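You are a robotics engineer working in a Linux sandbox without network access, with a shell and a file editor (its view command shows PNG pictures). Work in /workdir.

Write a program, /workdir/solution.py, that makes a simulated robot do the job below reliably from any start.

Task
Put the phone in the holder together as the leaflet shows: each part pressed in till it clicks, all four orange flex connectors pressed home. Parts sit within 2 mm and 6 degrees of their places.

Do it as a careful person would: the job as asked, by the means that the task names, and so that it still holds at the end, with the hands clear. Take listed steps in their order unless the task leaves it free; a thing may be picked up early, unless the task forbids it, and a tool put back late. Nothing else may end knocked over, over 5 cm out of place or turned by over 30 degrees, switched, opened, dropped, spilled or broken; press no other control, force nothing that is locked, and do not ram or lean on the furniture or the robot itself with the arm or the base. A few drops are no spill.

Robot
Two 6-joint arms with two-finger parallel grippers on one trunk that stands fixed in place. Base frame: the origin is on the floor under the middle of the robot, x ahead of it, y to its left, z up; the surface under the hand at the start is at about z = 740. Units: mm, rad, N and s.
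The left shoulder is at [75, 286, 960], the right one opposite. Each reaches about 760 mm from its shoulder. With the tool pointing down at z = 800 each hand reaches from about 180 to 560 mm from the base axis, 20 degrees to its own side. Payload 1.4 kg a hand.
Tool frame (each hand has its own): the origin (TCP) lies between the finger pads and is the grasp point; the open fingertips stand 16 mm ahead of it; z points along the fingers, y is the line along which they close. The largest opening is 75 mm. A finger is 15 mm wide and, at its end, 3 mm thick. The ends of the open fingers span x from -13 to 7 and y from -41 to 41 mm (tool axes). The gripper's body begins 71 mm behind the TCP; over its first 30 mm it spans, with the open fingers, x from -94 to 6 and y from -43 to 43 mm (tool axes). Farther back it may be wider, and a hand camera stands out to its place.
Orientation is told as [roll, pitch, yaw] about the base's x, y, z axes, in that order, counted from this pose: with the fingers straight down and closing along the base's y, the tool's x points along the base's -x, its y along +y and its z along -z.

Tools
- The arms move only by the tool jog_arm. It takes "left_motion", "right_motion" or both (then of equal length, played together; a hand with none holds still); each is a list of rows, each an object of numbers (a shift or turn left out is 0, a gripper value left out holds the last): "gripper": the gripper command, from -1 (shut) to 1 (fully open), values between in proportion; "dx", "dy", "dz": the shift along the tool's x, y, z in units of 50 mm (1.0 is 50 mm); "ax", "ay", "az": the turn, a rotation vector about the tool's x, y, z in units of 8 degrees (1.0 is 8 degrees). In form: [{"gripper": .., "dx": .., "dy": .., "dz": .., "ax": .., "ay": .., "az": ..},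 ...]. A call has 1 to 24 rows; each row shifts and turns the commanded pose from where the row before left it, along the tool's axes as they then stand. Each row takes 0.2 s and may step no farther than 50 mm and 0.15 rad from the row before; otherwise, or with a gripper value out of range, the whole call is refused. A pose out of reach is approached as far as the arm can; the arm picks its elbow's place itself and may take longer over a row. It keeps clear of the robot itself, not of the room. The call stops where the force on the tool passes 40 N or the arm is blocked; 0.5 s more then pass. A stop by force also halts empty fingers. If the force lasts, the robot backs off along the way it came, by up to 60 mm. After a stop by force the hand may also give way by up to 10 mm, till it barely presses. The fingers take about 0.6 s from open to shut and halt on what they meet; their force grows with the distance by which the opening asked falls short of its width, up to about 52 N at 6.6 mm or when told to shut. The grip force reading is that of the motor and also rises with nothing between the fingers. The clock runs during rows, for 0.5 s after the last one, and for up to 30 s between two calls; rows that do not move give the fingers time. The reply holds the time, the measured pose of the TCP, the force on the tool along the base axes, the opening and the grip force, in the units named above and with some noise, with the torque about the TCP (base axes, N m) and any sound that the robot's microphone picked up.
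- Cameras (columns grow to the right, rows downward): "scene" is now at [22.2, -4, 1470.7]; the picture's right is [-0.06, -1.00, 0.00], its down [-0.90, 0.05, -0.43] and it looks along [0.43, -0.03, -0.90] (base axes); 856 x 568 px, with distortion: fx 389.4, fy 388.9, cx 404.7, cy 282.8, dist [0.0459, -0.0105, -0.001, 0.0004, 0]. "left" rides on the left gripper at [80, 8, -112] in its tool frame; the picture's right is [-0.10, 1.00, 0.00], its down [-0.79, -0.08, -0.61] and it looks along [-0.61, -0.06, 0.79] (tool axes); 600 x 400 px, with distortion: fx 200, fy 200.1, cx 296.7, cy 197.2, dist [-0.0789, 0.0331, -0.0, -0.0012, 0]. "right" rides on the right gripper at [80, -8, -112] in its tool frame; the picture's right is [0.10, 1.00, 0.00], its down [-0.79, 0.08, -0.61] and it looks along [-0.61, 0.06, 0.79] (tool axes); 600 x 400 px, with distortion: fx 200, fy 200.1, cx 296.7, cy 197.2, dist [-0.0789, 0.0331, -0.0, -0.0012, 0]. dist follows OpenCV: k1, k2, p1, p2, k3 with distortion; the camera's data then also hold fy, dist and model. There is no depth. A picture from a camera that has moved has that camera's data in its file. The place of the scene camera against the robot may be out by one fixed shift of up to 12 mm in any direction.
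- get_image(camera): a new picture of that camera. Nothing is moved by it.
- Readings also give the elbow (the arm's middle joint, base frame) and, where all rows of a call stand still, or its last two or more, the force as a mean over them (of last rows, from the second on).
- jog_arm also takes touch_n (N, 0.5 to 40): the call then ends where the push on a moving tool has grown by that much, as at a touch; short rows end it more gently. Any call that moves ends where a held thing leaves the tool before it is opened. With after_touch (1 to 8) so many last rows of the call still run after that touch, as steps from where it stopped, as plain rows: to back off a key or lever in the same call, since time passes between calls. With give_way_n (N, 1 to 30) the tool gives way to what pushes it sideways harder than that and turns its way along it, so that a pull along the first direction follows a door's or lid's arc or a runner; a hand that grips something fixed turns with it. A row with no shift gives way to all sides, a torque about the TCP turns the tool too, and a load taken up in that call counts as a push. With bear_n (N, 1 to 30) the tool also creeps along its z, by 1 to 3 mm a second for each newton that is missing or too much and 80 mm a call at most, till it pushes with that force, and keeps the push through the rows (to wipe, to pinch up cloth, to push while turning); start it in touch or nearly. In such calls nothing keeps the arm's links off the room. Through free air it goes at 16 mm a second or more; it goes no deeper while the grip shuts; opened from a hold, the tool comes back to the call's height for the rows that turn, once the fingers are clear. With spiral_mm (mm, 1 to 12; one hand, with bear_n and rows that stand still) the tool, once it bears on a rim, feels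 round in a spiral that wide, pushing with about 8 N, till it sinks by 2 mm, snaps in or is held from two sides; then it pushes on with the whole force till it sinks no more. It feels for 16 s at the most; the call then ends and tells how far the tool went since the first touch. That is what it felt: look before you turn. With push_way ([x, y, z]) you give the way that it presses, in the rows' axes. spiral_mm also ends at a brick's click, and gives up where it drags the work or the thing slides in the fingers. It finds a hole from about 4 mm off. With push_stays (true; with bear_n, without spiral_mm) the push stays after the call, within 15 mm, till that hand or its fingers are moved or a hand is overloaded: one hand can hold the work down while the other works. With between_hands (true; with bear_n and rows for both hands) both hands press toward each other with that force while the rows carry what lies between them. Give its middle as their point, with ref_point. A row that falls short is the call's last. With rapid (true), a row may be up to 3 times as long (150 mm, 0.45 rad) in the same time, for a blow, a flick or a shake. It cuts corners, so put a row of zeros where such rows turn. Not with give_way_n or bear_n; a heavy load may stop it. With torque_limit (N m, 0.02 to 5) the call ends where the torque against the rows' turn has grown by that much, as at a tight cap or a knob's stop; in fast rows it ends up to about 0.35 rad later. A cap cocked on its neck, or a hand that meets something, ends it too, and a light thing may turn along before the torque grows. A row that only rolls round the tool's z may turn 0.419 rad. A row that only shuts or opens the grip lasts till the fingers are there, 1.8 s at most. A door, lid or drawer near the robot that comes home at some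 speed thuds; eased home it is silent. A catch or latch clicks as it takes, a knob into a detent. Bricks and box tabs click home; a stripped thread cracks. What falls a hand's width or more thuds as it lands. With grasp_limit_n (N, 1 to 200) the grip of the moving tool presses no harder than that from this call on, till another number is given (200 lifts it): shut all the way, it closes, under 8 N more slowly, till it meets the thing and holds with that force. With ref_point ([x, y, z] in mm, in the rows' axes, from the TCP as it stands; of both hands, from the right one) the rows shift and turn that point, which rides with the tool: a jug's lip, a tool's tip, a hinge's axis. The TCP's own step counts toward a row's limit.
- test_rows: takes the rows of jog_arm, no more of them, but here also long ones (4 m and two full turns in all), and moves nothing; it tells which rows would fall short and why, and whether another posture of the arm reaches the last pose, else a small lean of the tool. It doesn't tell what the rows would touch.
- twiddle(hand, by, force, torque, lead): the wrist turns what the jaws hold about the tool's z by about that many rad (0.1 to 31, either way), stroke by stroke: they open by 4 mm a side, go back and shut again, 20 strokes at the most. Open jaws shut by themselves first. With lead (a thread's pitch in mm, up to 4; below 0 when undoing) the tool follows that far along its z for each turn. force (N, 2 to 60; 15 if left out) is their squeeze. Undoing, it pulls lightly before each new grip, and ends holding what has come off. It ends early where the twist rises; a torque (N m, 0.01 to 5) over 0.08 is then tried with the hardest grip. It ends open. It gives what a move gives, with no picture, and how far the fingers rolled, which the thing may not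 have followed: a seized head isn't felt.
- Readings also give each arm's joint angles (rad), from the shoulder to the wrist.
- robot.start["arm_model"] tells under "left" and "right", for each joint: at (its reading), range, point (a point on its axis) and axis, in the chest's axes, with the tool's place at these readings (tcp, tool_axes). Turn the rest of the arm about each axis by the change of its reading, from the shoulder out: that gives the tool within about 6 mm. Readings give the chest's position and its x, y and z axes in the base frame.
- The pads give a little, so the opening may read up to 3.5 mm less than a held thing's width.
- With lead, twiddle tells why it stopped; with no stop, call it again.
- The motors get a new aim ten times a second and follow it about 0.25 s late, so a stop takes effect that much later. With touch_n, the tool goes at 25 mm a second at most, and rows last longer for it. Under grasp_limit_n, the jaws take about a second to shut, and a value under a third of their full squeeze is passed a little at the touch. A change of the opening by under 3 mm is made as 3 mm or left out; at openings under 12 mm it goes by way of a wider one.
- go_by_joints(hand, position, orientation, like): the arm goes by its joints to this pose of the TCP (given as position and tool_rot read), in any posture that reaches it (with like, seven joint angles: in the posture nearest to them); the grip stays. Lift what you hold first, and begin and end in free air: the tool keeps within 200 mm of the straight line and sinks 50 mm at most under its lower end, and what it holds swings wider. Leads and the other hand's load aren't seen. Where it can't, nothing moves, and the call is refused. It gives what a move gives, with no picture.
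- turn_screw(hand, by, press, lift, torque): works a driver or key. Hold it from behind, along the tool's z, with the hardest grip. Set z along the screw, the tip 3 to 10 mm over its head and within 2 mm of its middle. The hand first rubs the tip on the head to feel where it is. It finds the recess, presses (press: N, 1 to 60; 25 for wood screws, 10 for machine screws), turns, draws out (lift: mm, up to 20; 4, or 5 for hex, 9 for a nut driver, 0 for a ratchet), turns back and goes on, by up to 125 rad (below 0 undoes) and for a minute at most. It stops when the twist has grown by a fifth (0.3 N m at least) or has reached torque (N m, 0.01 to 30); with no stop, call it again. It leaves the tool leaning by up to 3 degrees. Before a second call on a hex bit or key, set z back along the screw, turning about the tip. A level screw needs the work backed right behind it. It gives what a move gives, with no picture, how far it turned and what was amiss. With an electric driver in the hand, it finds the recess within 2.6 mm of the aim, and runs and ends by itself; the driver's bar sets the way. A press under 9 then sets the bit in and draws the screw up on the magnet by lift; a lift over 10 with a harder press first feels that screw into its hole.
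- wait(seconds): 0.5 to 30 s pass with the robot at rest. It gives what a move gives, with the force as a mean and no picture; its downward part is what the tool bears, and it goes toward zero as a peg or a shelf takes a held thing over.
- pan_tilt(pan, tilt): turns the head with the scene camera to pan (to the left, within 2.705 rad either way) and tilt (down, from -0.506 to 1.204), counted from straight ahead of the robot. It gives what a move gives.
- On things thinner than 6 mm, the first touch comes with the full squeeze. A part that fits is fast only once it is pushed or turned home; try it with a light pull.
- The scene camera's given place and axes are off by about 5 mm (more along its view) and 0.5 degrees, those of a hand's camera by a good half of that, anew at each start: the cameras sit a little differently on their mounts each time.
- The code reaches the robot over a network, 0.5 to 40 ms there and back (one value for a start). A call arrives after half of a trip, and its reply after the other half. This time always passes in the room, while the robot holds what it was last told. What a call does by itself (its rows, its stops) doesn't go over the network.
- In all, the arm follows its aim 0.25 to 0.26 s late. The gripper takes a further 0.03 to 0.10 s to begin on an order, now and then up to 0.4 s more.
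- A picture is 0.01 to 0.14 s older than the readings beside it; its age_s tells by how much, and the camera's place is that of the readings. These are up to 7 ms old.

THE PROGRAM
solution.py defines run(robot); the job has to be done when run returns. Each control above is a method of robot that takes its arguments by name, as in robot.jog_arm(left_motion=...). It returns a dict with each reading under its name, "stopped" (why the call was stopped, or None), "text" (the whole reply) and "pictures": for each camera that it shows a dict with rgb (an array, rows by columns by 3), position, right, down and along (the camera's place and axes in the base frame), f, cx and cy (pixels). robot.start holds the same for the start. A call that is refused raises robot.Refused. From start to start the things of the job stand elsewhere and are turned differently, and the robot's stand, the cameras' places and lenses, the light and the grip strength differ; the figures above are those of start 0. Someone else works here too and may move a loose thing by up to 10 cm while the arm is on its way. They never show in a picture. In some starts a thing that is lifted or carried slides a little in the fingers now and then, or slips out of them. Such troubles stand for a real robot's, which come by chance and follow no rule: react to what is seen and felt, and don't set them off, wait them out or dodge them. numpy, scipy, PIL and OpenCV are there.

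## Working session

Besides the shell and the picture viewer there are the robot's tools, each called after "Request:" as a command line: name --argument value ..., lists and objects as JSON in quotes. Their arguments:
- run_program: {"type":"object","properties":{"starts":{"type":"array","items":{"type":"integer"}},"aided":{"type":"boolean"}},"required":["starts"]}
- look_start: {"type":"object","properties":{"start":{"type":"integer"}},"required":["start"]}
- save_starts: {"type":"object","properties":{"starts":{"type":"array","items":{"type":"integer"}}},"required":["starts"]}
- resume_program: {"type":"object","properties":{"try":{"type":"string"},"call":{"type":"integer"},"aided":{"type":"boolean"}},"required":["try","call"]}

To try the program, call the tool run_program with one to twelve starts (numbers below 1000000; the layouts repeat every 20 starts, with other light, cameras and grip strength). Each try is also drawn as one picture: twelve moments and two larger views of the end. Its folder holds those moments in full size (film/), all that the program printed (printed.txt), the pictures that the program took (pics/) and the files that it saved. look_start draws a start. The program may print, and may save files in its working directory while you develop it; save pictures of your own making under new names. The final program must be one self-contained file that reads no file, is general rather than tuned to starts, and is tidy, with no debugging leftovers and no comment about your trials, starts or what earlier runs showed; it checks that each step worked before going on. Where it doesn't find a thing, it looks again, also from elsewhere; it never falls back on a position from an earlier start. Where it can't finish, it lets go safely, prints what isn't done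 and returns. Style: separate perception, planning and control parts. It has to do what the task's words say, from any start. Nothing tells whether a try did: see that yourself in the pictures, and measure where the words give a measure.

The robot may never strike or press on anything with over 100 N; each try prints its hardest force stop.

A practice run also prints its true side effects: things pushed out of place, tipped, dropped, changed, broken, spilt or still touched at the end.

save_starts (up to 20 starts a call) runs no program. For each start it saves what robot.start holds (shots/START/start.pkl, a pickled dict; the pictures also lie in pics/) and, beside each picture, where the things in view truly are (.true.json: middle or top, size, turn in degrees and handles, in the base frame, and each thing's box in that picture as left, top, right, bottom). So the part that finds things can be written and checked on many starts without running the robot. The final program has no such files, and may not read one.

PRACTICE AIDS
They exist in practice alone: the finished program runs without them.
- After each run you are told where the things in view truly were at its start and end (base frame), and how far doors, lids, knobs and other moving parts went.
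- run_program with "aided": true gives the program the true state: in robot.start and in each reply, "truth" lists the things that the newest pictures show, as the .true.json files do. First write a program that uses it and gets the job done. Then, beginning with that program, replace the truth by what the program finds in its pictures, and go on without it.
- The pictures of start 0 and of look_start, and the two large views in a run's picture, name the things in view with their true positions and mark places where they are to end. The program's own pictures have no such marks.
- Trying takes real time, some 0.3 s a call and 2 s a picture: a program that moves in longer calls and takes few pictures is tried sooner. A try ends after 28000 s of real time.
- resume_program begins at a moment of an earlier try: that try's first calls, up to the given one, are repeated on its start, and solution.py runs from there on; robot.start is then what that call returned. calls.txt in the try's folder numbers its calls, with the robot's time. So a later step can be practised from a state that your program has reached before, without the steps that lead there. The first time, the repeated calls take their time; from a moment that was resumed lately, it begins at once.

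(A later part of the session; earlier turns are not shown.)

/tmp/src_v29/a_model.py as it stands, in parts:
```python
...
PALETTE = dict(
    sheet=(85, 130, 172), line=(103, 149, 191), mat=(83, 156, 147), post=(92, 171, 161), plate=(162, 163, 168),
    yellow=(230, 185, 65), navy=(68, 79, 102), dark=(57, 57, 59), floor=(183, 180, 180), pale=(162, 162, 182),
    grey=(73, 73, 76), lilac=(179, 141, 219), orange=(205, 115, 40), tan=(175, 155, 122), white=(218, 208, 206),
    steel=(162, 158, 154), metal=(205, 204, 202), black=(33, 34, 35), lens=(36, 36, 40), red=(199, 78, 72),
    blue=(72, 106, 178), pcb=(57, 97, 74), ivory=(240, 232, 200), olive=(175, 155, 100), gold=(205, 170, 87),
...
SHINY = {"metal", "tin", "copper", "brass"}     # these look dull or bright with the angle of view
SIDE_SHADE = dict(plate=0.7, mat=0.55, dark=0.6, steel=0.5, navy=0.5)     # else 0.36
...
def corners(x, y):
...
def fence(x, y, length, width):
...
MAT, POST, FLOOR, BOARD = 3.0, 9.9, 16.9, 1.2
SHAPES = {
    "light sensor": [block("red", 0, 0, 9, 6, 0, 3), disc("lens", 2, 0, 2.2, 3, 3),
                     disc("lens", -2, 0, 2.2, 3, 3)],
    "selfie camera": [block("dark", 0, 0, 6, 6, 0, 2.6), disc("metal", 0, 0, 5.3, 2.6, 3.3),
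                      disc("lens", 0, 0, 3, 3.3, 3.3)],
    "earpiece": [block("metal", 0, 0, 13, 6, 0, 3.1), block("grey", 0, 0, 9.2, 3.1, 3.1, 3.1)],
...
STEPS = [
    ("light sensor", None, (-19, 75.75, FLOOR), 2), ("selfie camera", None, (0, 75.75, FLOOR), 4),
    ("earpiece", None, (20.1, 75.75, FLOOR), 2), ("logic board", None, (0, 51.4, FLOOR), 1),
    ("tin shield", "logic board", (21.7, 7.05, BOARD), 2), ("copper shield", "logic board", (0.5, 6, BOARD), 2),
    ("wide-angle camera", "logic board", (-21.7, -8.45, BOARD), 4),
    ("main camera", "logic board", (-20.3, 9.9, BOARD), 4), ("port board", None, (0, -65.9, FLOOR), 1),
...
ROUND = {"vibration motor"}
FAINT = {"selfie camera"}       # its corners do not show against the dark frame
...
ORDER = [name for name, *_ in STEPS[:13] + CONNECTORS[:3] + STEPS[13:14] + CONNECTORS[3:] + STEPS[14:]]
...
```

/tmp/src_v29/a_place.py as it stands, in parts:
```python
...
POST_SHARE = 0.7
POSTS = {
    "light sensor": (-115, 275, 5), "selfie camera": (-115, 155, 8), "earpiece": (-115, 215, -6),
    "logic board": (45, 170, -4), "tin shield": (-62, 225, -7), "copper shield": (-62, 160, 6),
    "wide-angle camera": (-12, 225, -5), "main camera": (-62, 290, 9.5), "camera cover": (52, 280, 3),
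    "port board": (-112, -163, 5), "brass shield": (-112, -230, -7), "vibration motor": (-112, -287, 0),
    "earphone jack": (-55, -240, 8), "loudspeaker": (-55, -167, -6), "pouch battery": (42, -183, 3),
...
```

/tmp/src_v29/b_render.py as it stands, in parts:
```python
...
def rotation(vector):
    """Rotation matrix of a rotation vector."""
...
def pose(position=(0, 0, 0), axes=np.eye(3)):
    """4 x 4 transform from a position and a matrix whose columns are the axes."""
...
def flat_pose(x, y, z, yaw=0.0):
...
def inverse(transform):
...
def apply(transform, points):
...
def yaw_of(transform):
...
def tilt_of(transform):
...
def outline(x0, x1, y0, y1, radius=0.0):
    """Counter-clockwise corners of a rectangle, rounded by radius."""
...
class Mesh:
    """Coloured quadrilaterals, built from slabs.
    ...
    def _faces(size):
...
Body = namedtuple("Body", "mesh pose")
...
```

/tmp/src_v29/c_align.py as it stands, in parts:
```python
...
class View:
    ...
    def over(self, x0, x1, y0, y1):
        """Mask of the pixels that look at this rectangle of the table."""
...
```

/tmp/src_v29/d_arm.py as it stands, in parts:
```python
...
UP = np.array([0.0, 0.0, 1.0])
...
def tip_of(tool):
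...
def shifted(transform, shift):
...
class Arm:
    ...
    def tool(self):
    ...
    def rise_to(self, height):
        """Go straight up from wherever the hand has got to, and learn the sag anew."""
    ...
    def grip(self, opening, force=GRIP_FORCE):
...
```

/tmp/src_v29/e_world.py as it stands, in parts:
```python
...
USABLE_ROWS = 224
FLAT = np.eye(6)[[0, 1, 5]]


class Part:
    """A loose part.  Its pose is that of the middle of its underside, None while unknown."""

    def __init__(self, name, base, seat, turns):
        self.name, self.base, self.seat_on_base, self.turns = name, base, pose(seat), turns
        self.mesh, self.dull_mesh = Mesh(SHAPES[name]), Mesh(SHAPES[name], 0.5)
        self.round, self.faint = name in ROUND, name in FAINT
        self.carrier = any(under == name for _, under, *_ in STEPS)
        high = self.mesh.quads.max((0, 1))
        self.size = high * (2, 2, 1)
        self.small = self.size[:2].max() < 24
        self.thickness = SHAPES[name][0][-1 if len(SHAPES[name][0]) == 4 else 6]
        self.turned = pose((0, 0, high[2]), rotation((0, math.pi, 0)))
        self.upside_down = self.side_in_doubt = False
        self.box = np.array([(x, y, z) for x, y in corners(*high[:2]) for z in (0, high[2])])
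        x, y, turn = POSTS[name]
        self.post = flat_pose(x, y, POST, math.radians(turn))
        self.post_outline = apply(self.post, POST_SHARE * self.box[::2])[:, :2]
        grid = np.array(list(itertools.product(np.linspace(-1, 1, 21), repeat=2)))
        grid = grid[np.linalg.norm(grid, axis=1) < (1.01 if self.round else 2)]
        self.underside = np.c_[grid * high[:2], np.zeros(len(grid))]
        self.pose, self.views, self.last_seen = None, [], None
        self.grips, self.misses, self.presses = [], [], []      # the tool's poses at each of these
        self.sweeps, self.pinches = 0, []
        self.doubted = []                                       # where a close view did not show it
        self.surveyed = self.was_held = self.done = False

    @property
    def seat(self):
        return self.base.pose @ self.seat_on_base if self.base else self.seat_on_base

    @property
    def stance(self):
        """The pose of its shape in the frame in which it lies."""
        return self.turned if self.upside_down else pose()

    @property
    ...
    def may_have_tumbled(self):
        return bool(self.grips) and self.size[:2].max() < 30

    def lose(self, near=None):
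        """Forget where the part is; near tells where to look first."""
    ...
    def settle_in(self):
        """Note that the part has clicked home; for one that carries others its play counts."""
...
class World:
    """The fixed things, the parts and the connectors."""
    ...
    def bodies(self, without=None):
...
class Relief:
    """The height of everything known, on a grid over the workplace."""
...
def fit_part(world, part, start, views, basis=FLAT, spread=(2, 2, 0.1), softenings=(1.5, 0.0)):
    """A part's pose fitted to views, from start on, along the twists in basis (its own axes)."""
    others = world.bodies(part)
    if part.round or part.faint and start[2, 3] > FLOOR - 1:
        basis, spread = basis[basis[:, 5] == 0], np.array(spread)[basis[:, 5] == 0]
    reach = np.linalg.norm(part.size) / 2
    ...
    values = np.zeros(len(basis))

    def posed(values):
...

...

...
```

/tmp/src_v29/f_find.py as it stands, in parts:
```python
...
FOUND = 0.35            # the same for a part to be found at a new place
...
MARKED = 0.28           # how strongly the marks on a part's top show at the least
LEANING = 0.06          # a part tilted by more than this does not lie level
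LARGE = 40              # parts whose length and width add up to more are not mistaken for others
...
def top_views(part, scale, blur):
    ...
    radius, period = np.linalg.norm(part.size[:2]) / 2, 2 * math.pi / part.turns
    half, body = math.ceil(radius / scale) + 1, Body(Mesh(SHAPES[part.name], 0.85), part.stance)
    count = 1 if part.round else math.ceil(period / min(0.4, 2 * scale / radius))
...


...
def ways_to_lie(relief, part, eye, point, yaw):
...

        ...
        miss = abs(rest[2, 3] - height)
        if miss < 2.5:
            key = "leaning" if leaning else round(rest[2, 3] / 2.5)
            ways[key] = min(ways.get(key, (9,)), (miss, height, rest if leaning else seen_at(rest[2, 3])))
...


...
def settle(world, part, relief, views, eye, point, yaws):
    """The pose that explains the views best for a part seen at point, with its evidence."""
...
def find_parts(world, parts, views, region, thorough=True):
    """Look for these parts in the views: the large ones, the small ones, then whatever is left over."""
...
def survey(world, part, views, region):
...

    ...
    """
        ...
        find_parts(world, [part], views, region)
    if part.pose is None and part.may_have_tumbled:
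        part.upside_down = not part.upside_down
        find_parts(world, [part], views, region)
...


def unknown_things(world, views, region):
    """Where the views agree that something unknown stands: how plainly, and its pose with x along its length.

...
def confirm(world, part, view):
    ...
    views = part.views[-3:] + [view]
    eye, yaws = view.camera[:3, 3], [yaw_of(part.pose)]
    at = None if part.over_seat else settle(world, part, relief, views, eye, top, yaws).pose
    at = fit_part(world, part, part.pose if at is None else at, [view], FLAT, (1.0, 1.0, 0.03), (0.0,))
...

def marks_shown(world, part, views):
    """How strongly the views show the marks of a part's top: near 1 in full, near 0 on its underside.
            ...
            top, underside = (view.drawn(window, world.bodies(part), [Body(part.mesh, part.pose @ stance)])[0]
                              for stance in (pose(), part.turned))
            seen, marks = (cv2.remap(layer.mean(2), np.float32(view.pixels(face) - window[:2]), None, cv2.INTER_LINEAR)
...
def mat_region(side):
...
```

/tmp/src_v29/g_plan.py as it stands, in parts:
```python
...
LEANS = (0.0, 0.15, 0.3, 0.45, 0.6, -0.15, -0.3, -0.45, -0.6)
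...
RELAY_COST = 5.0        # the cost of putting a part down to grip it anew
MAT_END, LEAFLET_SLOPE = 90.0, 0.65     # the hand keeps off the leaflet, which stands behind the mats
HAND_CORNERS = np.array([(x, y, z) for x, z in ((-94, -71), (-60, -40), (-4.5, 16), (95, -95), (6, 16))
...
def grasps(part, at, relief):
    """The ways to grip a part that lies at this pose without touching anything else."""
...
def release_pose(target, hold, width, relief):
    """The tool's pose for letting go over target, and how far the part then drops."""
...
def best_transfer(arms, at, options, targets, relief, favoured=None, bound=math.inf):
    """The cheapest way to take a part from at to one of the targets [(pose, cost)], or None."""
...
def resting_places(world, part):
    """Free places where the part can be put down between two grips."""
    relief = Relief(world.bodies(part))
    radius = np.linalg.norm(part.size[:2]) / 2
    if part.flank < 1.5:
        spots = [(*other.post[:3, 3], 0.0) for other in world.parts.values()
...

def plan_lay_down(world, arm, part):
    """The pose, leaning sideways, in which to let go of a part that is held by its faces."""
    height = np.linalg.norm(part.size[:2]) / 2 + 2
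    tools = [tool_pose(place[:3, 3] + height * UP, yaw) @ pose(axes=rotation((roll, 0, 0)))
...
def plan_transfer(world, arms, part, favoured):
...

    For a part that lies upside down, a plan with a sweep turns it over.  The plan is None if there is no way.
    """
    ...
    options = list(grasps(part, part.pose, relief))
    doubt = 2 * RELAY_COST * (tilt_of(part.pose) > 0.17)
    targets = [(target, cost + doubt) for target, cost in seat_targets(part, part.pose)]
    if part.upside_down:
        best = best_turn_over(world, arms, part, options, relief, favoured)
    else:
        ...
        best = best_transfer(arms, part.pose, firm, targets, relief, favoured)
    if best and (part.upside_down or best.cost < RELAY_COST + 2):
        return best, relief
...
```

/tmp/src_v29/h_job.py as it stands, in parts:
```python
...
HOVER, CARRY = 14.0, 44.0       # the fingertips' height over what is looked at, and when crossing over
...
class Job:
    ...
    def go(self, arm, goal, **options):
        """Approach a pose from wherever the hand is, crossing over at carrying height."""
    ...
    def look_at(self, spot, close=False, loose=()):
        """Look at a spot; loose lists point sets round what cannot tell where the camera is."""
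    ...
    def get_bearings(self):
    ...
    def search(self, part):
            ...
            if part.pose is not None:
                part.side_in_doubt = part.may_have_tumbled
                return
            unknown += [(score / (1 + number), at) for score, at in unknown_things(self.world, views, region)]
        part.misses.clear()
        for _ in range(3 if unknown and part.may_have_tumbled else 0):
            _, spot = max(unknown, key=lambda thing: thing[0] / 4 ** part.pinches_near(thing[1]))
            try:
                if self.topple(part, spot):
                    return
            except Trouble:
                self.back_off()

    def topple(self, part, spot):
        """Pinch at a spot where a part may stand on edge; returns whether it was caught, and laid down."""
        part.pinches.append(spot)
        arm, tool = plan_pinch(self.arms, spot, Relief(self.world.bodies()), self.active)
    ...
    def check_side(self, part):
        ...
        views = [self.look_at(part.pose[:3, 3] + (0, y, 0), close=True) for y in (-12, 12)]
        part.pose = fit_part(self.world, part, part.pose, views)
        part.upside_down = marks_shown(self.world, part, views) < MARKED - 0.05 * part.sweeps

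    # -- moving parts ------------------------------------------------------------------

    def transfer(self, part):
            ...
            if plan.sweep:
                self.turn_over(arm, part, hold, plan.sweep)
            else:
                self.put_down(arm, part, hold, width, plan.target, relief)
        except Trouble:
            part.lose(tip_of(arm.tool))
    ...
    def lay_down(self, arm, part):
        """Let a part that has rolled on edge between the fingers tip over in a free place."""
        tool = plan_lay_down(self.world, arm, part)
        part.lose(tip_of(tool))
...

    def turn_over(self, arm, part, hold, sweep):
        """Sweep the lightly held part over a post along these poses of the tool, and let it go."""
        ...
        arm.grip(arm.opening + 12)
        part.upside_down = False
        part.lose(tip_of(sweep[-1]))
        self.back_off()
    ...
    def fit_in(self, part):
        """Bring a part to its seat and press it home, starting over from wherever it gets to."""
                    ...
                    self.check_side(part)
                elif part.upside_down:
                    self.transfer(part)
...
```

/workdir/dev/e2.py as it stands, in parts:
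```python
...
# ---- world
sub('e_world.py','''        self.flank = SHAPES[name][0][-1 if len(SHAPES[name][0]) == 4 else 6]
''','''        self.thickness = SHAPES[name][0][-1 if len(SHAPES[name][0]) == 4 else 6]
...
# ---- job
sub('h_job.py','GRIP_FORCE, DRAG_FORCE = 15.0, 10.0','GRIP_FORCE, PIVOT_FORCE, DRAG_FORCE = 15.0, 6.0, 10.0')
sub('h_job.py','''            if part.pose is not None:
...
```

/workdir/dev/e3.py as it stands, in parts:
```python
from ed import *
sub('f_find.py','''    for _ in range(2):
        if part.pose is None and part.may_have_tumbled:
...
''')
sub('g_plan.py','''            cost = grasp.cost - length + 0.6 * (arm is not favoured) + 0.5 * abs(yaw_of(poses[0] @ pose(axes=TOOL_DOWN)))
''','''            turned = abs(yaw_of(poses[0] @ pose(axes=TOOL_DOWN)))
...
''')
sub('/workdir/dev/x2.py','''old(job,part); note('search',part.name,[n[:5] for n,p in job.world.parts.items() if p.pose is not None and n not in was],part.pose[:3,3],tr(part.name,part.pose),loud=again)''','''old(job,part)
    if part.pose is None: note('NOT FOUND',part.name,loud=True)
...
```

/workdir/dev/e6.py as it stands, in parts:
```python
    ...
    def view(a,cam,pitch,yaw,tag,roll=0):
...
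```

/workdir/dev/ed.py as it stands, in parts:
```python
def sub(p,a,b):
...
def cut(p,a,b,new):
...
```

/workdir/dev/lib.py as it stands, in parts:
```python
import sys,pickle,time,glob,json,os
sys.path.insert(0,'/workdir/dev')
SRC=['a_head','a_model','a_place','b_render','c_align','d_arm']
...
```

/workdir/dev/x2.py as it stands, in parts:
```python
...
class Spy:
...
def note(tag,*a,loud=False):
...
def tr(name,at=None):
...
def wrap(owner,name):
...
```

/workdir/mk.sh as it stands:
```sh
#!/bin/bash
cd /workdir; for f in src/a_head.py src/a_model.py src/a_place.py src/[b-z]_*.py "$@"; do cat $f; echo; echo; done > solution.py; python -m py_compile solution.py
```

```bash
cd /workdir && sed -n 75,270p src/b_render.py; sed -n 1,75p src/c_align.py
```

```text
PIXEL_TRUST = 0.3       # neighbouring pixels do not tell independent things
TONE_MIX = np.float32(120 * (np.eye(3) - 0.5 / 3))


class Mesh:
    """Coloured quadrilaterals, built from slabs.

    A slab is (colour, x0, x1, y0, y1, z0, z1[, corner radius[, wall]]), or
    (colour, corners, z0, z1) for any convex outline.  A wall makes it a fence.
    """

    def __init__(self, slabs, shine=1.0):
        quads, colours = [], []
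        for colour, *size in slabs:
            top = np.array(PALETTE[colour], float) * (shine if colour in SHINY else 1)
            for quad, is_side in self._faces(size):
                quads.append(quad)
                colours.append(top * SIDE_SHADE.get(colour, 0.36) if is_side else top)
        self.quads = np.array(quads, float)
        self.colours = np.array(colours)
        diagonals = self.quads[:, 2:] - self.quads[:, :2]
        self.normals = np.cross(diagonals[:, 0], diagonals[:, 1])
        self.levels = self.quads[:, :, 2].mean(1)

    @staticmethod
    def _faces(size):
        hole = None
        if len(size) == 3:
            rim, z0, z1 = np.array(size[0], float), size[1], size[2]
        else:
            x0, x1, y0, y1, z0, z1, radius, wall = (*size, 0, 0)[:8]
            rim = outline(x0, x1, y0, y1, radius)
            if wall:
                hole = outline(x0 + wall, x1 - wall, y0 + wall, y1 - wall,
                               max(radius - wall, 0.01) if radius else 0)
        count = len(rim)
        heights = np.linspace(z0, z1, math.ceil((z1 - z0) / 1.5) + 1) if z1 > z0 else []
        for loop in [rim] if hole is None else [rim, hole[::-1]]:
            for a, b in zip(loop, np.roll(loop, -1, 0)):
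                for low, high in zip(heights, heights[1:]):
                    yield [(*a, low), (*b, low), (*b, high), (*a, high)], True
        if hole is None:
            for k in range(1, count - 1, 2):
                fan = (0, k, k + 1, min(k + 2, count - 1))
                yield [(*rim[i], z1) for i in fan], False
                if z1 > z0:
                    yield [(*rim[i], z0) for i in fan[::-1]], False
        else:
            for k in range(count):
                yield [(*p, z1) for p in (rim[k - 1], rim[k], hole[k], hole[k - 1])], False


Body = namedtuple("Body", "mesh pose")


def clip_near(quad, near=15.0):
    """The piece of a polygon (camera axes) that lies in front of the camera."""
    kept = []
    for a, b in zip(quad, np.roll(quad, -1, 0)):
        if a[2] >= near:
            kept.append(a)
        if (a[2] >= near) != (b[2] >= near):
            kept.append(a + (b - a) * (near - a[2]) / (b[2] - a[2]))
    return np.array(kept)


def draw(lens, camera, window, bodies, marked=(), overlay=(), fine=4):
    """Picture of the bodies in a window (left, top, right, bottom) of an ideal camera.

    Faces are painted from the lowest up, then the overlay (colour, points in camera
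    axes).  The fourth channel tells how much of each pixel the marked bodies cover.
    """
    left, top, right, bottom = window
    canvas = np.empty(((bottom - top) * fine, (right - left) * fine, 4), np.uint8)
    cv2.rectangle(canvas, (0, 0), canvas.shape[1::-1], (*PALETTE["sheet"], 0), -1)
    quads, colours, levels = [np.zeros((0, 4, 3))], [np.zeros((0, 4))], [np.zeros(0)]
    for body, mark in [(b, 0) for b in bodies] + [(b, 255) for b in marked]:
        mesh = body.mesh
        to_body = inverse(body.pose) @ camera
        facing = np.einsum("ij,ij->i", mesh.normals, to_body[:3, 3] - mesh.quads[:, 0]) > 0
        quads.append((mesh.quads[facing] - to_body[:3, 3]) @ to_body[:3, :3])
        colours.append(np.c_[mesh.colours[facing], np.full(facing.sum(), mark)])
        leaning = 20.0 * (body.pose[2, 2] < 0.995)
        levels.append(mesh.levels[facing] * np.sign(to_body[2, 3]) + body.pose[2, 3] + leaning)
    quads, colours, levels = map(np.concatenate, (quads, colours, levels))

    def to_canvas(points):
        pixels = (lens.project(points) - (left - 0.5, top - 0.5)) * fine - 0.5
        return np.rint(pixels * 16).astype(np.int32)

    ahead = quads[:, :, 2] >= 15.0
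    whole = ahead.all(1)
    corners = to_canvas(np.where(whole[:, None, None], quads, 1.0))
    inside = ((corners.max(1) >= 0) & (corners.min(1) <= np.array(canvas.shape[1::-1]) * 16)).all(1)
    shown = np.flatnonzero(np.where(whole, inside, ahead.any(1)))
    colours = colours.tolist()
    for k in shown[np.argsort(levels[shown].round(3), kind="stable")]:
        polygon = corners[k] if whole[k] else to_canvas(clip_near(quads[k]))
        cv2.fillConvexPoly(canvas, polygon, colours[k], cv2.LINE_8, 4)
    for colour, points in overlay:
        cv2.fillConvexPoly(canvas, cv2.convexHull(to_canvas(points)), (*PALETTE[colour], 0), cv2.LINE_8, 4)
    small = cv2.resize(canvas, (right - left, bottom - top), interpolation=cv2.INTER_AREA)
    return small.astype(np.float32)


class Lens:
    """An ideal pinhole camera; blur is the width of its edges in pixels."""

    def __init__(self, f, centre, size, blur):
        self.f, self.centre, self.size, self.blur = f, np.array(centre, float), size, blur

    def reduced(self, factor):
        size = (self.size[0] // factor, self.size[1] // factor)
        return Lens(self.f / factor, (self.centre + 0.5) / factor - 0.5, size, max(self.blur / factor, 0.3))

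    def project(self, points):
        return points[..., :2] / np.maximum(points[..., 2:], 1e-3) * self.f + self.centre

    def rays(self, pixels):
        plane = (np.asarray(pixels, float) - self.centre) / self.f
        return np.concatenate([plane, np.ones_like(plane[..., :1])], -1)

    def window(self, points, margin):
        """Window round points (camera axes), or None where they are out of view."""
        if (points[:, 2] < 20).any():
            return None
        pixels = self.project(points)
        low = np.maximum(np.floor(pixels.min(0) - margin), 0)
        high = np.minimum(np.ceil(pixels.max(0) + margin), self.size)
        return tuple(int(v) for v in (*low, *high)) if (high - low > 7).all() else None


def straighten(picture, rows=None, blur=0.8):
    """The top rows of a picture without distortion: its lens, its pixels and which are valid."""
    height, width = picture["rgb"].shape[:2]
    lens = Lens(float(picture["f"]), (picture["cx"], picture["cy"]), (width, rows or height), blur)
    ideal = np.array([[lens.f, 0, lens.centre[0]], [0, lens.f, lens.centre[1]], [0, 0, 1]])
    real = ideal.copy()
    real[1, 1] = picture.get("fy", lens.f)
    across, down = cv2.initUndistortRectifyMap(
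        real, np.array(picture.get("dist", np.zeros(5)), float), None, ideal, lens.size, cv2.CV_32FC1)
    image = cv2.remap(np.float32(picture["rgb"]), across, down, cv2.INTER_CUBIC,
                      borderMode=cv2.BORDER_REPLICATE)
    return lens, image, np.float32((across > 1) & (across < width - 2) & (down > 1) & (down < height - 2))


def camera_of(picture):
    """The pose that the robot gives for a picture's camera, in its base frame."""
    u, _, v = np.linalg.svd(np.array([picture["right"], picture["down"], picture["along"]], float).T)
    return pose(picture["position"], u @ v)


def finger_faces(opening, mount):
    """The fingers as an overlay for a camera mounted at that pose in the tool frame."""
    faces, to_camera = [], inverse(mount)
    camera_side = math.copysign(1, mount[1, 3])
    for side in (-camera_side, camera_side):
        rings = np.array([[(xn, inner, zn), (xf, inner, zf), (xf, far, zf), (xn, near, zn)]
                          for xn, zn, xf, zf, inner, near, far in FINGER])
        rings[..., 1] = side * (rings[..., 1] + opening / 2)
        rings = apply(to_camera, rings)
        faces += [("finger", rings[k:k + 2].reshape(-1, 3)) for k in range(len(rings) - 1)]
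        if side * mount[1, 3] < opening / 2:
            faces += [("pad", rings[k:k + 2, :2].reshape(-1, 3)) for k in range(len(rings) - 1)]
    return faces


def smooth(image, sigma):
    return cv2.GaussianBlur(image, (0, 0), sigma, borderType=cv2.BORDER_REPLICATE)


def crop(image, window):
    return image[window[1]:window[3], window[0]:window[2]]


def tones(image):
    """Colours on a log scale with brightness played down, so that shadows count for little."""
    return cv2.transform(cv2.log(np.maximum(image, 0) + np.float32(20)), TONE_MIX)


def compare(seen, drawn, usable, span):
    """Match a drawing to a picture, letting brightness and contrast vary over span pixels.

    Returns the residual, the local contrast factor and a robust weight.
    """
    weight = usable[..., None]
    total = smooth(usable, span)[..., None] + 1e-4
    seen = seen - smooth(seen * weight, span) / total
    drawn = drawn - smooth(drawn * weight, span) / total
    channels = np.ones((1, 3), np.float32)
    shared = smooth(cv2.transform(seen * drawn, channels) * usable, span)
    own = smooth(cv2.transform(drawn * drawn, channels) * usable, span)
    contrast = np.clip((shared + 30.0) / (own + 30.0), 0.0, 2.5)
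    residual = seen - contrast[..., None] * drawn
    misfit = smooth(cv2.transform(residual * residual, channels) * usable, 0.5 * span)
    return residual, contrast, usable / (misfit + 40.0)
# ---------------------------------------------------------------------------
# Perception: matching drawings to pictures
# ---------------------------------------------------------------------------

class View:
    """A straightened picture with its camera's pose in the workplace frame."""

    def __init__(self, lens, image, valid, camera, fingers=(), opening=None):
        self.lens, self.image, self.valid, self.camera = lens, image, valid, camera
        self.fingers, self.opening, self.whole = fingers, opening, (0, 0, *lens.size)
        self.even = self.usable = None      # see even_out

    def reduced(self, factor):
        lens = self.lens.reduced(factor)
        rows, columns = lens.size[1] * factor, lens.size[0] * factor
        image, valid = (cv2.resize(layer[:rows, :columns], lens.size, interpolation=cv2.INTER_AREA)
                        for layer in (self.image, self.valid))
        return View(lens, image, np.float32(valid > 0.99), self.camera, self.fingers)

    def pixels(self, points):
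        return self.lens.project(apply(inverse(self.camera), points))

    def on_plane(self, pixels, plane):
        """Where the rays through pixels meet the xy plane of the pose plane."""
        rays = self.lens.rays(pixels) @ self.camera[:3, :3].T
        normal, eye = plane[:3, 2], self.camera[:3, 3]
        slope = rays @ normal
        reach = (plane[:3, 3] - eye) @ normal / np.where(np.abs(slope) < 0.05, -0.05, slope)
        return eye + rays * np.clip(reach, 20.0, 1500.0)[..., None]

    def window(self, points, margin):
        return self.lens.window(apply(inverse(self.camera), points), margin)

    def clear_of_fingers(self, margin):
        """Mask of the valid pixels that lie at least margin pixels off the fingers."""
        clear = np.ones(self.valid.shape, np.uint8)
        for _, points in self.fingers:
            cv2.fillConvexPoly(clear, cv2.convexHull(np.int32(self.lens.project(points) * 16)), 0, cv2.LINE_8, 4)
        return self.valid * cv2.erode(clear, np.ones((2 * margin + 1,) * 2, np.uint8))

    def over(self, x0, x1, y0, y1):
        """Mask of the pixels that look at this rectangle of the table."""
        width, height = self.lens.size
        spots = self.on_plane(np.dstack(np.meshgrid(np.arange(width), np.arange(height))), pose())
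        x, y, z = np.moveaxis(spots, -1, 0)
        return np.float32((x > x0) & (x < x1) & (y > y0) & (y < y1) & (np.abs(z) < 1))

    def seen(self, window, soften=0.0):
        return tones(smooth(crop(self.image, window), soften) if soften else crop(self.image, window))

    def drawn(self, window, bodies, marked=(), soften=0.0):
        """What a window should show, and the marked bodies' share of each of its pixels."""
        drawing = draw(self.lens, self.camera, window, bodies, marked, self.fingers)
        drawing = smooth(drawing, math.hypot(self.lens.blur, soften))
        return tones(drawing[..., :3]), drawing[..., 3] / 255


def camera_pull(view, bodies, usable, soften, span, cell):
    """Normal equations for the twist of the camera that makes the drawing match the picture."""
    drawn = view.drawn(view.whole, bodies, soften=soften)[0]
    residual, contrast, weight = compare(view.seen(view.whole, soften), drawn, usable, span)
    across = cv2.Scharr(drawn, -1, 1, 0, scale=1 / 32)
    down = cv2.Scharr(drawn, -1, 0, 1, scale=1 / 32)
    channels = np.ones((1, 3), np.float32)
    rows, columns = usable.shape[0] // cell, usable.shape[1] // cell

    def pooled(a, b, factor):
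        product = (cv2.transform(a * b, channels) * factor)[:rows * cell, :columns * cell]
        return cv2.resize(product, (columns, rows), interpolation=cv2.INTER_AREA).ravel()

    once = weight * contrast * (cell * cell * PIXEL_TRUST)
    twice = once * contrast
    uu, uv, vv = pooled(across, across, twice), pooled(across, down, twice), pooled(down, down, twice)
    ru, rv = pooled(across, residual, once), pooled(down, residual, once)
    cells = np.flatnonzero(uu + vv > 1e-4)
```

```bash
cd /workdir/dev && cat > /tmp/e1.py <<'E'
import sys; sys.path.insert(0,'/workdir/dev')
from ed import *
# mesh shading by the way up
cut('b_render.py','    (colour, corners, z0, z1) for any convex outline.','    @staticmethod\n    def _faces','''    (colour, corners, z0, z1) for any convex outline.  A wall makes it a fence.
    Faces are lit from the direction up.
    """

    def __init__(self, slabs, shine=1.0, up=(0, 0, 1)):
        names, quads = zip(*[(colour, quad) for colour, *size in slabs for quad in self._faces(size)])
        self.quads = np.array(quads, float)
        diagonals = self.quads[:, 2:] - self.quads[:, :2]
        self.normals = np.cross(diagonals[:, 0], diagonals[:, 1])
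        self.levels = self.quads[:, :, 2].mean(1)
        lit = np.abs(self.normals @ up) / (np.linalg.norm(self.normals, axis=1) + 1e-12)
        self.colours = np.array([np.multiply(PALETTE[name], shine if name in SHINY else 1.0)
                                 * (light + (1 - light) * SIDE_SHADE.get(name, 0.36))
                                 for name, light in zip(names, lit)])

''')
sub('b_render.py','(*a, high)], True','(*a, high)]')
sub('b_render.py','for i in fan], False','for i in fan]')
sub('b_render.py','for i in fan[::-1]], False','for i in fan[::-1]]')
sub('b_render.py','hole[k - 1])], False','hole[k - 1])]')
# part
sub('e_world.py','FLAT = np.eye(6)[[0, 1, 5]]\n','FLAT = np.eye(6)[[0, 1, 5]]\nSIDES = UNDERSIDE, TOP, EDGE = "underside", "top", "edge"       # what a part can lie on\n')
cut('e_world.py','    """A loose part.','        self.pose, self.views, self.last_seen = None, [], None\n','''    """A loose part.  Its pose is that of the middle of the side it lies on, None while unknown."""

    def __init__(self, name, base, seat, turns):
        self.name, self.base, self.seat_on_base, self.turns_in_seat = name, base, pose(seat), turns
        self.faint = name in FAINT
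        self.carrier = any(under == name for _, under, *_ in STEPS)
        self.extent = Mesh(SHAPES[name]).quads.max((0, 1)) * (2, 2, 1)
        self.small = self.extent[:2].max() < 24
        self.thickness = SHAPES[name][0][-1 if len(SHAPES[name][0]) == 4 else 6]
        self.lie_on(UNDERSIDE)
        self.side_in_doubt = False
        x, y, turn = POSTS[name]
        self.post = flat_pose(x, y, POST, math.radians(turn))
        self.post_outline = apply(self.post, POST_SHARE * self.box[::2])[:, :2]
''')
cut('e_world.py','    @property\n    def stance(self):','    @property\n    def may_have_tumbled','''    def stance_on(self, side):
        """The pose of its shape in the frame in which it lies; on edge, x runs along it and its top faces +y."""
        length, width, height = self.extent
        if side == EDGE:
            axes = rotation((-math.pi / 2, 0, 0)) @ rotation((0, 0, math.pi / 2 * (width > length)))
            return pose((0, -height / 2, min(length, width) / 2), axes)
        return pose((0, 0, height), rotation((0, math.pi, 0))) if side == TOP else pose()

    def lie_on(self, side):
        """Take the looks and the measures that the part has when it lies on this side."""
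        self.side, self.stance = side, self.stance_on(side)
        self.mesh, self.dull_mesh = self.mesh_with(1.0), self.mesh_with(0.5)
        self.size = np.abs(self.stance[:3, :3] @ self.extent).round(6)
        self.flank = self.thickness if side == UNDERSIDE else self.size[2]      # how far up its sides reach
        self.turns, self.round = (1, False) if side == EDGE else (self.turns_in_seat, self.name in ROUND)
        self.box = np.array([(x, y, z) for x, y in corners(*self.size[:2] / 2) for z in (0, self.size[2])])
        grid = np.array(list(itertools.product(np.linspace(-1, 1, 21), repeat=2)))
        grid = grid[np.linalg.norm(grid, axis=1) < (1.01 if self.round else 2)]
        self.underside = np.c_[grid * self.size[:2] / 2, np.zeros(len(grid))]

    def mesh_with(self, shine):
        return Mesh(SHAPES[self.name], shine, self.stance[2, :3])

''')
sub('e_world.py','return bool(self.grips) and self.size[:2].max() < 30','return bool(self.grips) and self.extent.max() < 30')
sub('e_world.py','if part.round or part.faint and start[2, 3] > FLOOR - 1:','if part.round or part.faint and part.side != EDGE and start[2, 3] > FLOOR - 1:')
# finding
sub('f_find.py','Body(Mesh(SHAPES[part.name], 0.85), part.stance)','Body(part.mesh_with(0.85), part.stance)')
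sub('f_find.py','        if miss < 2.5:\n','        if miss < 2.5 and not (leaning and part.side == EDGE):\n')
cut('f_find.py','    if part.pose is None and part.may_have_tumbled:','def unknown_things','''    first = part.side
    for side in [side for side in SIDES if side != first and part.may_have_tumbled]:
        if part.pose is None:
            part.lie_on(side)
            find_parts(world, [part], views, region)
    if part.pose is None:
        part.lie_on(first)


''')
sub('f_find.py','eye, yaws = view.camera[:3, 3], [yaw_of(part.pose)]\n    at = None if part.over_seat else settle',
 'eye, yaws = view.camera[:3, 3], yaw_of(part.pose) + np.array([0, math.pi][:1 + (part.side == EDGE)])\n    at = None if part.over_seat else settle')
sub('f_find.py','for stance in (pose(), part.turned))','for stance in map(part.stance_on, (UNDERSIDE, TOP)))')
sub('f_find.py','def marks_shown(world','''def tell_side(world, part, close):
    """Find which side a part lies on, from these close views and the ones in which it was found."""
    views, relief, first = part.views[-3:] + close, Relief(world.bodies(part)), part.side
    top, yaw, found = apply(part.pose, (0, 0, part.flank)), yaw_of(part.pose), {}
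    for side in SIDES:
        part.lie_on(side)
        yaws = yaw + np.arange(0, 2 * math.pi / part.turns - 0.1, math.pi / 4)
        found[side] = settle(world, part, relief, views, views[0].camera[:3, 3], top, yaws)
    flat = max((UNDERSIDE, TOP), key=lambda side: found[side].gain)
    if found[EDGE].share > FOUND and found[EDGE].gain > ON_EDGE * found[flat].gain:
        part.pose, part.views = found[EDGE].pose, views
    elif first == EDGE and found[flat].pose is None:
        part.lose(top)
    else:
        part.lie_on(flat if first == EDGE else first)
        part.pose = fit_part(world, part, found[flat].pose if first == EDGE else part.pose, close)
        part.lie_on(TOP if marks_shown(world, part, close) < MARKED - 0.05 * part.sweeps else UNDERSIDE)


def marks_shown(world''')
sub('f_find.py','LEANING = 0.06 ','ON_EDGE = 1.05          # how much better a part on edge must explain the views than one lying flat\nLEANING = 0.06 ')
# planning
sub('g_plan.py','def plan_lay_down(','''def best_tip_over(world, arms, part, options, relief, favoured):
    """The way to grip a part that stands on edge and lean it, top upwards, over a free place; or None."""
    best, places = None, resting_places(world, part)
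    for angle in TIPS:
        tipped = pose(axes=rotation((angle, 0, 0)))
        box = apply(tipped, part.box)
        tipped = shifted(tipped, -box.mean(0) * (1, 1, 0) - box[:, 2].min() * UP)
        upright = [grasp for grasp in options if (tipped @ inverse(grasp.hold))[2, 2] < -math.cos(max(LEANS) + 0.02)]
        targets = [(place @ flat_pose(0, 0, 0, turn) @ tipped, TIP_COST * (max(TIPS) - angle))
                   for place in places for turn in np.arange(8) * math.pi / 4]
        best = best_transfer(arms, part.pose, upright, targets, relief, favoured,
                             best.cost if best else math.inf) or best
    return best


def plan_lay_down(''')
cut('g_plan.py','    For a part that lies upside down, a plan','    doubt = 2 * RELAY_COST','''    A part that lies on its top is swept over a post, one on edge is tipped over.
    The plan is None if there is no way.
    """
    relief = Relief(world.bodies(part))
    options = list(grasps(part, part.pose, relief))
    if part.side == EDGE:
        return best_tip_over(world, arms, part, options, relief, favoured), relief
''')
sub('g_plan.py','    if part.upside_down:\n','    if part.side == TOP:\n')
sub('g_plan.py','if best and (part.upside_down or','if best and (part.side == TOP or')
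sub('g_plan.py','MAT_END, LEAFLET','TIPS, TIP_COST = (1.2, 1.05, 0.9, 0.75, 0.6, 0.0), 8.0     # how far to tip a part on edge; the cost of less\nMAT_END, LEAFLET')
sub('g_plan.py','radius = np.linalg.norm(part.size[:2]) / 2\n    if part.flank < 1.5:','radius = np.linalg.norm(part.extent[:2]) / 2\n    if part.flank < 1.5:')
sub('g_plan.py','height = np.linalg.norm(part.size[:2]) / 2 + 2','height = np.linalg.norm(part.extent[:2]) / 2 + 2')
# job
cut('h_job.py','        part.pose = fit_part(self.world, part, part.pose, views)\n        part.upside_down','    # -- moving parts','''        tell_side(self.world, part, views)

''')
sub('h_job.py','''                self.turn_over(arm, part, hold, plan.sweep)
''','''                self.turn_over(arm, part, hold, plan.sweep)
            elif part.side == EDGE:
                self.let_fall(arm, part, release_pose(plan.target, hold, width, relief)[0])
''')
cut('h_job.py','        tool = plan_lay_down(self.world, arm, part)','    def turn_over','''        part.misses.clear()
        self.let_fall(arm, part, plan_lay_down(self.world, arm, part))

    def let_fall(self, arm, part, tool):
        """Let go of the held part at a pose from which it should fall on its underside."""
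        part.lose(tip_of(tool))
        self.go(arm, tool, stride=20, tolerance=2.0)
        arm.grip(arm.opening + 16)
        part.lie_on(UNDERSIDE)
        arm.rise_to(CARRY)

''')
sub('h_job.py','        part.upside_down = False\n','        part.lie_on(UNDERSIDE)\n')
sub('h_job.py','elif part.upside_down:','elif part.side != UNDERSIDE:')
sub('/workdir/dev/x2.py','part.upside_down','part.side')
E
python /tmp/e1.py && cat > x8.py <<'E'
@wrap(None,'settle')
def _(old,world,part,relief,views,eye,point,yaws):
    c=old(world,part,relief,views,eye,point,yaws)
    if SIDE_LOG: note('  side',part.side,f'{c.gain:.0f} {c.share:.2f}',*([] if c.pose is None else [c.pose[:3,3],57*yaw_of(c.pose),57*tilt_of(c.pose)]),loud=True)
    return c
SIDE_LOG=[]
@wrap(None,'tell_side')
def _(old,world,part,close):
    SIDE_LOG.append(1); t=time.time(); old(world,part,close); SIDE_LOG.clear(); note('SIDE',part.name,part.side,tr(part.name),round(time.time()-t),loud=True)
@wrap(Job,'let_fall')
def _(old,job,arm,part,tool):
    note('FALL',part.name,part.side,arm.opening,tip_of(tool),tool[:3,2],tool[:3,1],loud=True); old(job,arm,part,tool)
E
cat > x9.py <<'E'
def assemble(job):
    job.get_bearings(); W=job.world
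    name={(376,100):'selfie camera',(476,100):'earpiece',(376,0):'tin shield'}[SPY.origin]
    for n in ORDER[:ORDER.index(name)]: W.parts[n].settle_in()
    for p in W.parts.values(): p.surveyed=True
    part=W.parts[name]; side=1
    views=[job.look_at((x,225,0)) for x in (-80,-20,40)]
    find_parts(W,[p for p in W.parts.values() if not p.done and p is not part and p.post[1,3]>0],views,mat_region(1))
    part.grips.append(pose()); part.was_held=True
    near=np.array(SPY.truth[name]['centre'],float)-(*SPY.origin,740) if name in SPY.truth else np.array([-85.,60,0]) if len(HINT)==0 else HINT[0]
    note('START',name,near,loud=True); part.lose(near+(5,-5,0))
    job.fit_in(part); note('DONE',name,loud=True)
HINT=[]
Job.assemble=assemble
E
cd .. && ./mk.sh dev/x2.py dev/x8.py dev/x9.py && cd dev && python - <<'E'
from lib import *
W=World()
for n in ('selfie camera','earpiece','tin shield','vibration motor','loudspeaker','port board'):
    p=W.parts[n]; p.lie_on(EDGE); q=apply(p.stance,p.mesh.quads.reshape(-1,3)); print(n,p.size,q.min(0).round(2),q.max(0).round(2))
E
grep -n "get_image" ../runs/042_start502/calls.txt | awk -F: '{print $1}' > /tmp/g.txt; ls ../runs/042_start502/pics/*.png | sed 's/.*pics.//; s/.png//' | tail -n +4 | paste - /tmp/g.txt | sed -n 30,60p | tr '\t\n' ': '
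```

```text
selfie camera [6.  3.3 6. ] [-3.   -1.65  0.  ] [3.   1.65 6.  ]
earpiece [13.   3.1  6. ] [-6.5  -1.55  0.  ] [6.5  1.55 6.  ]
tin shield [16.  2. 10.] [-8. -1. -0.] [ 8.  1. 10.]
vibration motor [9.807853 3.       9.807853] [-4.9 -1.5  0. ] [4.9  1.5  9.81]
loudspeaker [23.   3.6 15. ] [-11.5  -1.8  -0. ] [11.5  1.8 15. ]
port board [27.   3.6 26. ] [-13.5  -1.8   0. ] [13.5  1.8 26. ]
1028_right:145 1030_right:148 1033_right:150 1036_right:152 1040_left:154 1043_left:157 1046_left:160 1051_left:163 1053_left:166 1055_left:170 1058_left:172 1061_left:174 1064_left:177 1067_left:183 106_left:185 1071_right:187 1073_right:190 1075_right:193 1079_right:196 1083_left:199 1086_left:203 1089_left:205 1094_left:207 1096_left:210 1098_left:214 1101_left:217 1104_left:220 1107_left:225 1110_left:227 1114_right:229 1116_right:232 
```

Request:
resume_program --try "051_start711" --call 122 --aided true

```text
start 711: the program crashed; ended at 253 s after 0 calls; force stops 0; side effects: none; picture: runs/052_start711/film.png
truly, at the start (base frame, mm): earpiece middle [417.0, 380.0, 748.0], turned -122.0 degrees; logic board middle [521.0, 270.0, 751.0], turned -94.0 degrees; copper shield middle [416.0, 260.0, 751.0], turned -61.0 degrees; tin shield middle [438.0, 298.0, 744.0], turned -82.0 degrees; main camera middle [460.0, 388.0, 745.0], turned -58.0 degrees; port board middle [365.0, -56.0, 752.0], turned -83.0 degrees; brass shield middle [430.0, -174.0, 744.0], turned -73.0 degrees; vibration motor middle [364.0, -187.0, 752.0], turned -90.0 degrees; loudspeaker middle [433.0, -79.0, 745.0], turned -104.0 degrees; earphone jack middle [428.0, -124.0, 745.0], turned -80.0 degrees; pouch battery middle [515.0, -88.0, 752.0], turned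 -88.0 degrees; camera cover middle [528.0, 380.0, 750.0], turned -87.0 degrees; speaker cover middle [518.0, -187.0, 750.0], turned -94.0 degrees; phone frame middle [476.0, 100.0, 757.0], turned -90.0 degrees; round cell middle [358.0, -430.0, 752.0], turned -90.0 degrees; round cell middle [407.0, -430.0, 752.0], turned 90.0 degrees
truly, at the end (base frame, mm): selfie camera middle [476.0, 176.0, 759.0], turned -90.0 degrees; earpiece middle [413.0, 380.0, 746.0], turned -108.0 degrees; light sensor middle [457.0, 176.0, 759.0], turned -90.0 degrees; logic board middle [521.0, 270.0, 751.0], turned -94.0 degrees; copper shield middle [416.0, 260.0, 751.0], turned -61.0 degrees; tin shield middle [438.0, 298.0, 744.0], turned -82.0 degrees; main camera middle [460.0, 388.0, 745.0], turned -58.0 degrees; wide-angle camera middle [464.0, 325.0, 752.0], turned -95.0 degrees; port board middle [365.0, -56.0, 752.0], turned -83.0 degrees; brass shield middle [430.0, -174.0, 744.0], turned -73.0 degrees; vibration motor middle [364.0, -187.0, 752.0], turned -90.0 degrees; loudspeaker middle [433.0, -79.0, 745.0], turned -104.0 degrees; earphone jack middle [428.0, -124.0, 745.0], turned -80.0 degrees; pouch battery middle [515.0, -88.0, 752.0], turned -88.0 degrees; camera cover middle [528.0, 380.0, 750.0], turned -87.0 degrees; speaker cover middle [518.0, -187.0, 750.0], turned -94.0 degrees
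Traceback (most recent call last):
  File "solution.py", line 2549, in run
    _run(SPY)
    ~~~~^^^^^
  File "solution.py", line 2395, in run
    job = Job(robot)
  File "solution.py", line 2543, in init
    global JOB; JOB=job; _init(job,robot)
                         ~~~~~^^^^^^^^^^^
  File "solution.py", line 1974, in __init__
    self.arms = [Arm(robot, side, self.sounds) for side in ("left", "right")]
                 ~~~^^^^^^^^^^^^^^^^^^^^^^^^^^
  File "solution.py", line 745, in __init__
    self.mount = self.given_mount = inverse(self.read_pose) @ camera_of(start["pictures"][side])
                                                                        ~~~~~~~~~~~~~~~~~^^^^^^
KeyError: 'right'
```

```bash
cd /workdir && cat >> dev/x9.py <<'E'
_si=Spy.__init__
def si(s,r):
    _si(s,r); s.start=dict(r.start); s.start['pictures']={c:r.get_image(camera=c)['pictures'][c] for c in ('left','right')}
Spy.__init__=si
E
./mk.sh dev/x2.py dev/x8.py dev/x9.py; grep -n "get_image" runs/042_start502/calls.txt | awk -F: '{print $1}' > /tmp/g.txt; ls runs/042_start502/pics/*.png | sed 's/.*pics.//; s/.png//' | sort -n | tail -n +4 | paste - /tmp/g.txt | sed -n 28,52p | tr '\t\n' ': '; grep -n heard -r runs/051_start701/calls.txt | head -3; head -5 runs/051_start701/calls.txt
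```

```text
159_left:133 170_left:143 172_left:145 176_left:148 179_left:150 181_left:152 183_left:154 187_left:157 190_left:160 193_left:163 197_left:166 202_right:170 204_right:172 206_right:174 210_right:177 216_left:183 218_left:185 220_left:187 224_left:190 227_left:193 230_left:196 233_left:199 238_right:203 240_right:205 242_right:207 1 1.6 s jog_arm
2 2.9 s jog_arm
3 2.9 s get_image
4 4.2 s jog_arm
5 7.3 s jog_arm
```

Request:
resume_program --try "051_start711" --call 122 --aided true

```text
start 711: the program ran to its end; ended at 779 s after 201 calls; force stops 0; side effects: none; picture: runs/053_start711/film.png
truly, at the start (base frame, mm): earpiece middle [417.0, 380.0, 748.0], turned -122.0 degrees; logic board middle [521.0, 270.0, 751.0], turned -94.0 degrees; copper shield middle [416.0, 260.0, 751.0], turned -61.0 degrees; tin shield middle [438.0, 298.0, 744.0], turned -82.0 degrees; main camera middle [460.0, 388.0, 745.0], turned -58.0 degrees; port board middle [365.0, -56.0, 752.0], turned -83.0 degrees; brass shield middle [430.0, -174.0, 744.0], turned -73.0 degrees; vibration motor middle [364.0, -187.0, 752.0], turned -90.0 degrees; loudspeaker middle [433.0, -79.0, 745.0], turned -104.0 degrees; earphone jack middle [428.0, -124.0, 745.0], turned -80.0 degrees; pouch battery middle [515.0, -88.0, 752.0], turned -88.0 degrees; camera cover middle [528.0, 380.0, 750.0], turned -87.0 degrees; speaker cover middle [518.0, -187.0, 750.0], turned -94.0 degrees; phone frame middle [476.0, 100.0, 757.0], turned -90.0 degrees; round cell middle [358.0, -430.0, 752.0], turned -90.0 degrees; round cell middle [407.0, -430.0, 752.0], turned 90.0 degrees
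truly, at the end (base frame, mm): selfie camera middle [476.0, 176.0, 759.0], turned -90.0 degrees; earpiece middle [496.0, 176.0, 759.0], turned -90.0 degrees; light sensor middle [457.0, 176.0, 759.0], turned -90.0 degrees; logic board middle [521.0, 270.0, 751.0], turned -94.0 degrees; copper shield middle [416.0, 260.0, 751.0], turned -61.0 degrees; tin shield middle [438.0, 298.0, 744.0], turned -82.0 degrees; main camera middle [460.0, 388.0, 745.0], turned -58.0 degrees; wide-angle camera middle [464.0, 325.0, 752.0], turned -95.0 degrees; port board middle [365.0, -56.0, 752.0], turned -83.0 degrees; brass shield middle [430.0, -174.0, 744.0], turned -73.0 degrees; vibration motor middle [364.0, -187.0, 752.0], turned -90.0 degrees; loudspeaker middle [433.0, -79.0, 745.0], turned -104.0 degrees; earphone jack middle [428.0, -124.0, 745.0], turned -80.0 degrees; pouch battery middle [515.0, -88.0, 752.0], turned -88.0 degrees; camera cover middle [528.0, 380.0, 750.0], turned -87.0 degrees; speaker cover middle [518.0, -187.0, 750.0], turned -94.0 degrees
hand): the held thing left the tool; the commanded pose is now the measured one
482 c79 p24 TROUBLE the left arm stopped: stopped in row 19 (left hand): the held thing left the tool; the commanded pose is now the measured one
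494 c87 p27 search earpiece ['earpi'] [-78.1 94.3 0] edge T[2.1 0.7 -1] y2 t180/0
503 c92 p29   side underside 2262696 0.62 [-75.8 95.1 0] 79.6 0.0
503 c92 p29   side top 3000051 0.83 [-75.8 95 0] 79.5 0.0
503 c92 p29   side edge 1657835 0.46 [-76.8 94.6 0] -99.9 0.0
503 c92 p29 MARKS earpiece 0.01 ['0.01', '0.01'] T[-0.2 -0.1 0.4] y-0 t180/0
503 c92 p29 SIDE earpiece top T -76 95 2 y80.0 t180  9
532 c97 p30 SWING earpiece left [-114 148.2 7.8] [-118.4 179.4 7] 97.5 [0.1 -0.6 -0.8]
546 c103 p31 >> stopped in row 7 (left hand): the held thing left the tool; the commanded pose is now the measured one
546 c103 p31 TROUBLE the left arm stopped: stopped in row 7 (left hand): the held thing left the tool; the commanded pose is now the measured one
564 c113 p34 search earpiece ['earpi'] [-115.4 150.6 8] top T[0.3 -1.5 -3.1] y-6 t90/45
573 c117 p36   side underside 0 0.00
573 c117 p36   side top 970255 0.30 [-115.7 150.7 8.1] 12.1 44.9
573 c117 p36   side edge 2073826 0.67 [-114.7 148.5 3] 7.3 0.0
573 c117 p36 SIDE earpiece edge T -115 148 6 y2.0 t90  19
607 c124 p37 FALL earpiece edge 12.3 [-79.8 0 5.5] [0.6 0 -0.8] [0 1 0]
633 c137 p40 search earpiece ['earpi'] [-81.6 -2 0] underside T[0.6 0 0.4] y-0 t180/0
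640 c141 p42   side underside 2384840 0.64 [-81.7 -2.1 0] 89.7 0.0
640 c141 p42   side top 2941253 0.79 [-81.7 -2.2 0] 89.6 0.0
640 c141 p42   side edge 1246070 0.33 [-82.5 -2.2 0] -89.2 0.0
640 c141 p42 MARKS earpiece 0.01 ['0.01', '0.02'] T[0.7 0.1 0.4] y0 t180/0
640 c141 p42 SIDE earpiece top T -81 -2 2 y90.0 t180  10
671 c147 p43 SWING earpiece left [-114 148.2 7.8] [-118.4 179.4 7] 97.5 [0.1 -0.6 -0.8]
706 c165 p47 search earpiece ['earpi'] [-117.4 173.1 3] underside T[0.4 -0.1 0.5] y-0 t0/0
715 c170 p49   side underside 2711836 0.84 [-117.4 173.1 3] 8.2 0.0
715 c170 p49   side top 1762309 0.55 [-117.5 173 3] 7.7 0.0
715 c170 p49   side edge 465030 0.16 [-119.4 173 3] -4.5 0.0
715 c170 p49 MARKS earpiece 0.62 ['0.61', '0.63'] T[0.4 -0.1 0.5] y-0 t0/0
715 c170 p49 SIDE earpiece underside T -117 173 5 y8.0 t0  12
775 c196 p52 DONE earpiece
779 c199 p52 FINAL unseen ['logic', 'tin s', 'coppe', 'wide-', 'main ', 'port ', 'brass', 'vibra', 'earph', 'louds', 'pouch', 'speak', 'camer']
done 3 0 clock 779 calls 199 pics 53 real 767 cpu 188
```

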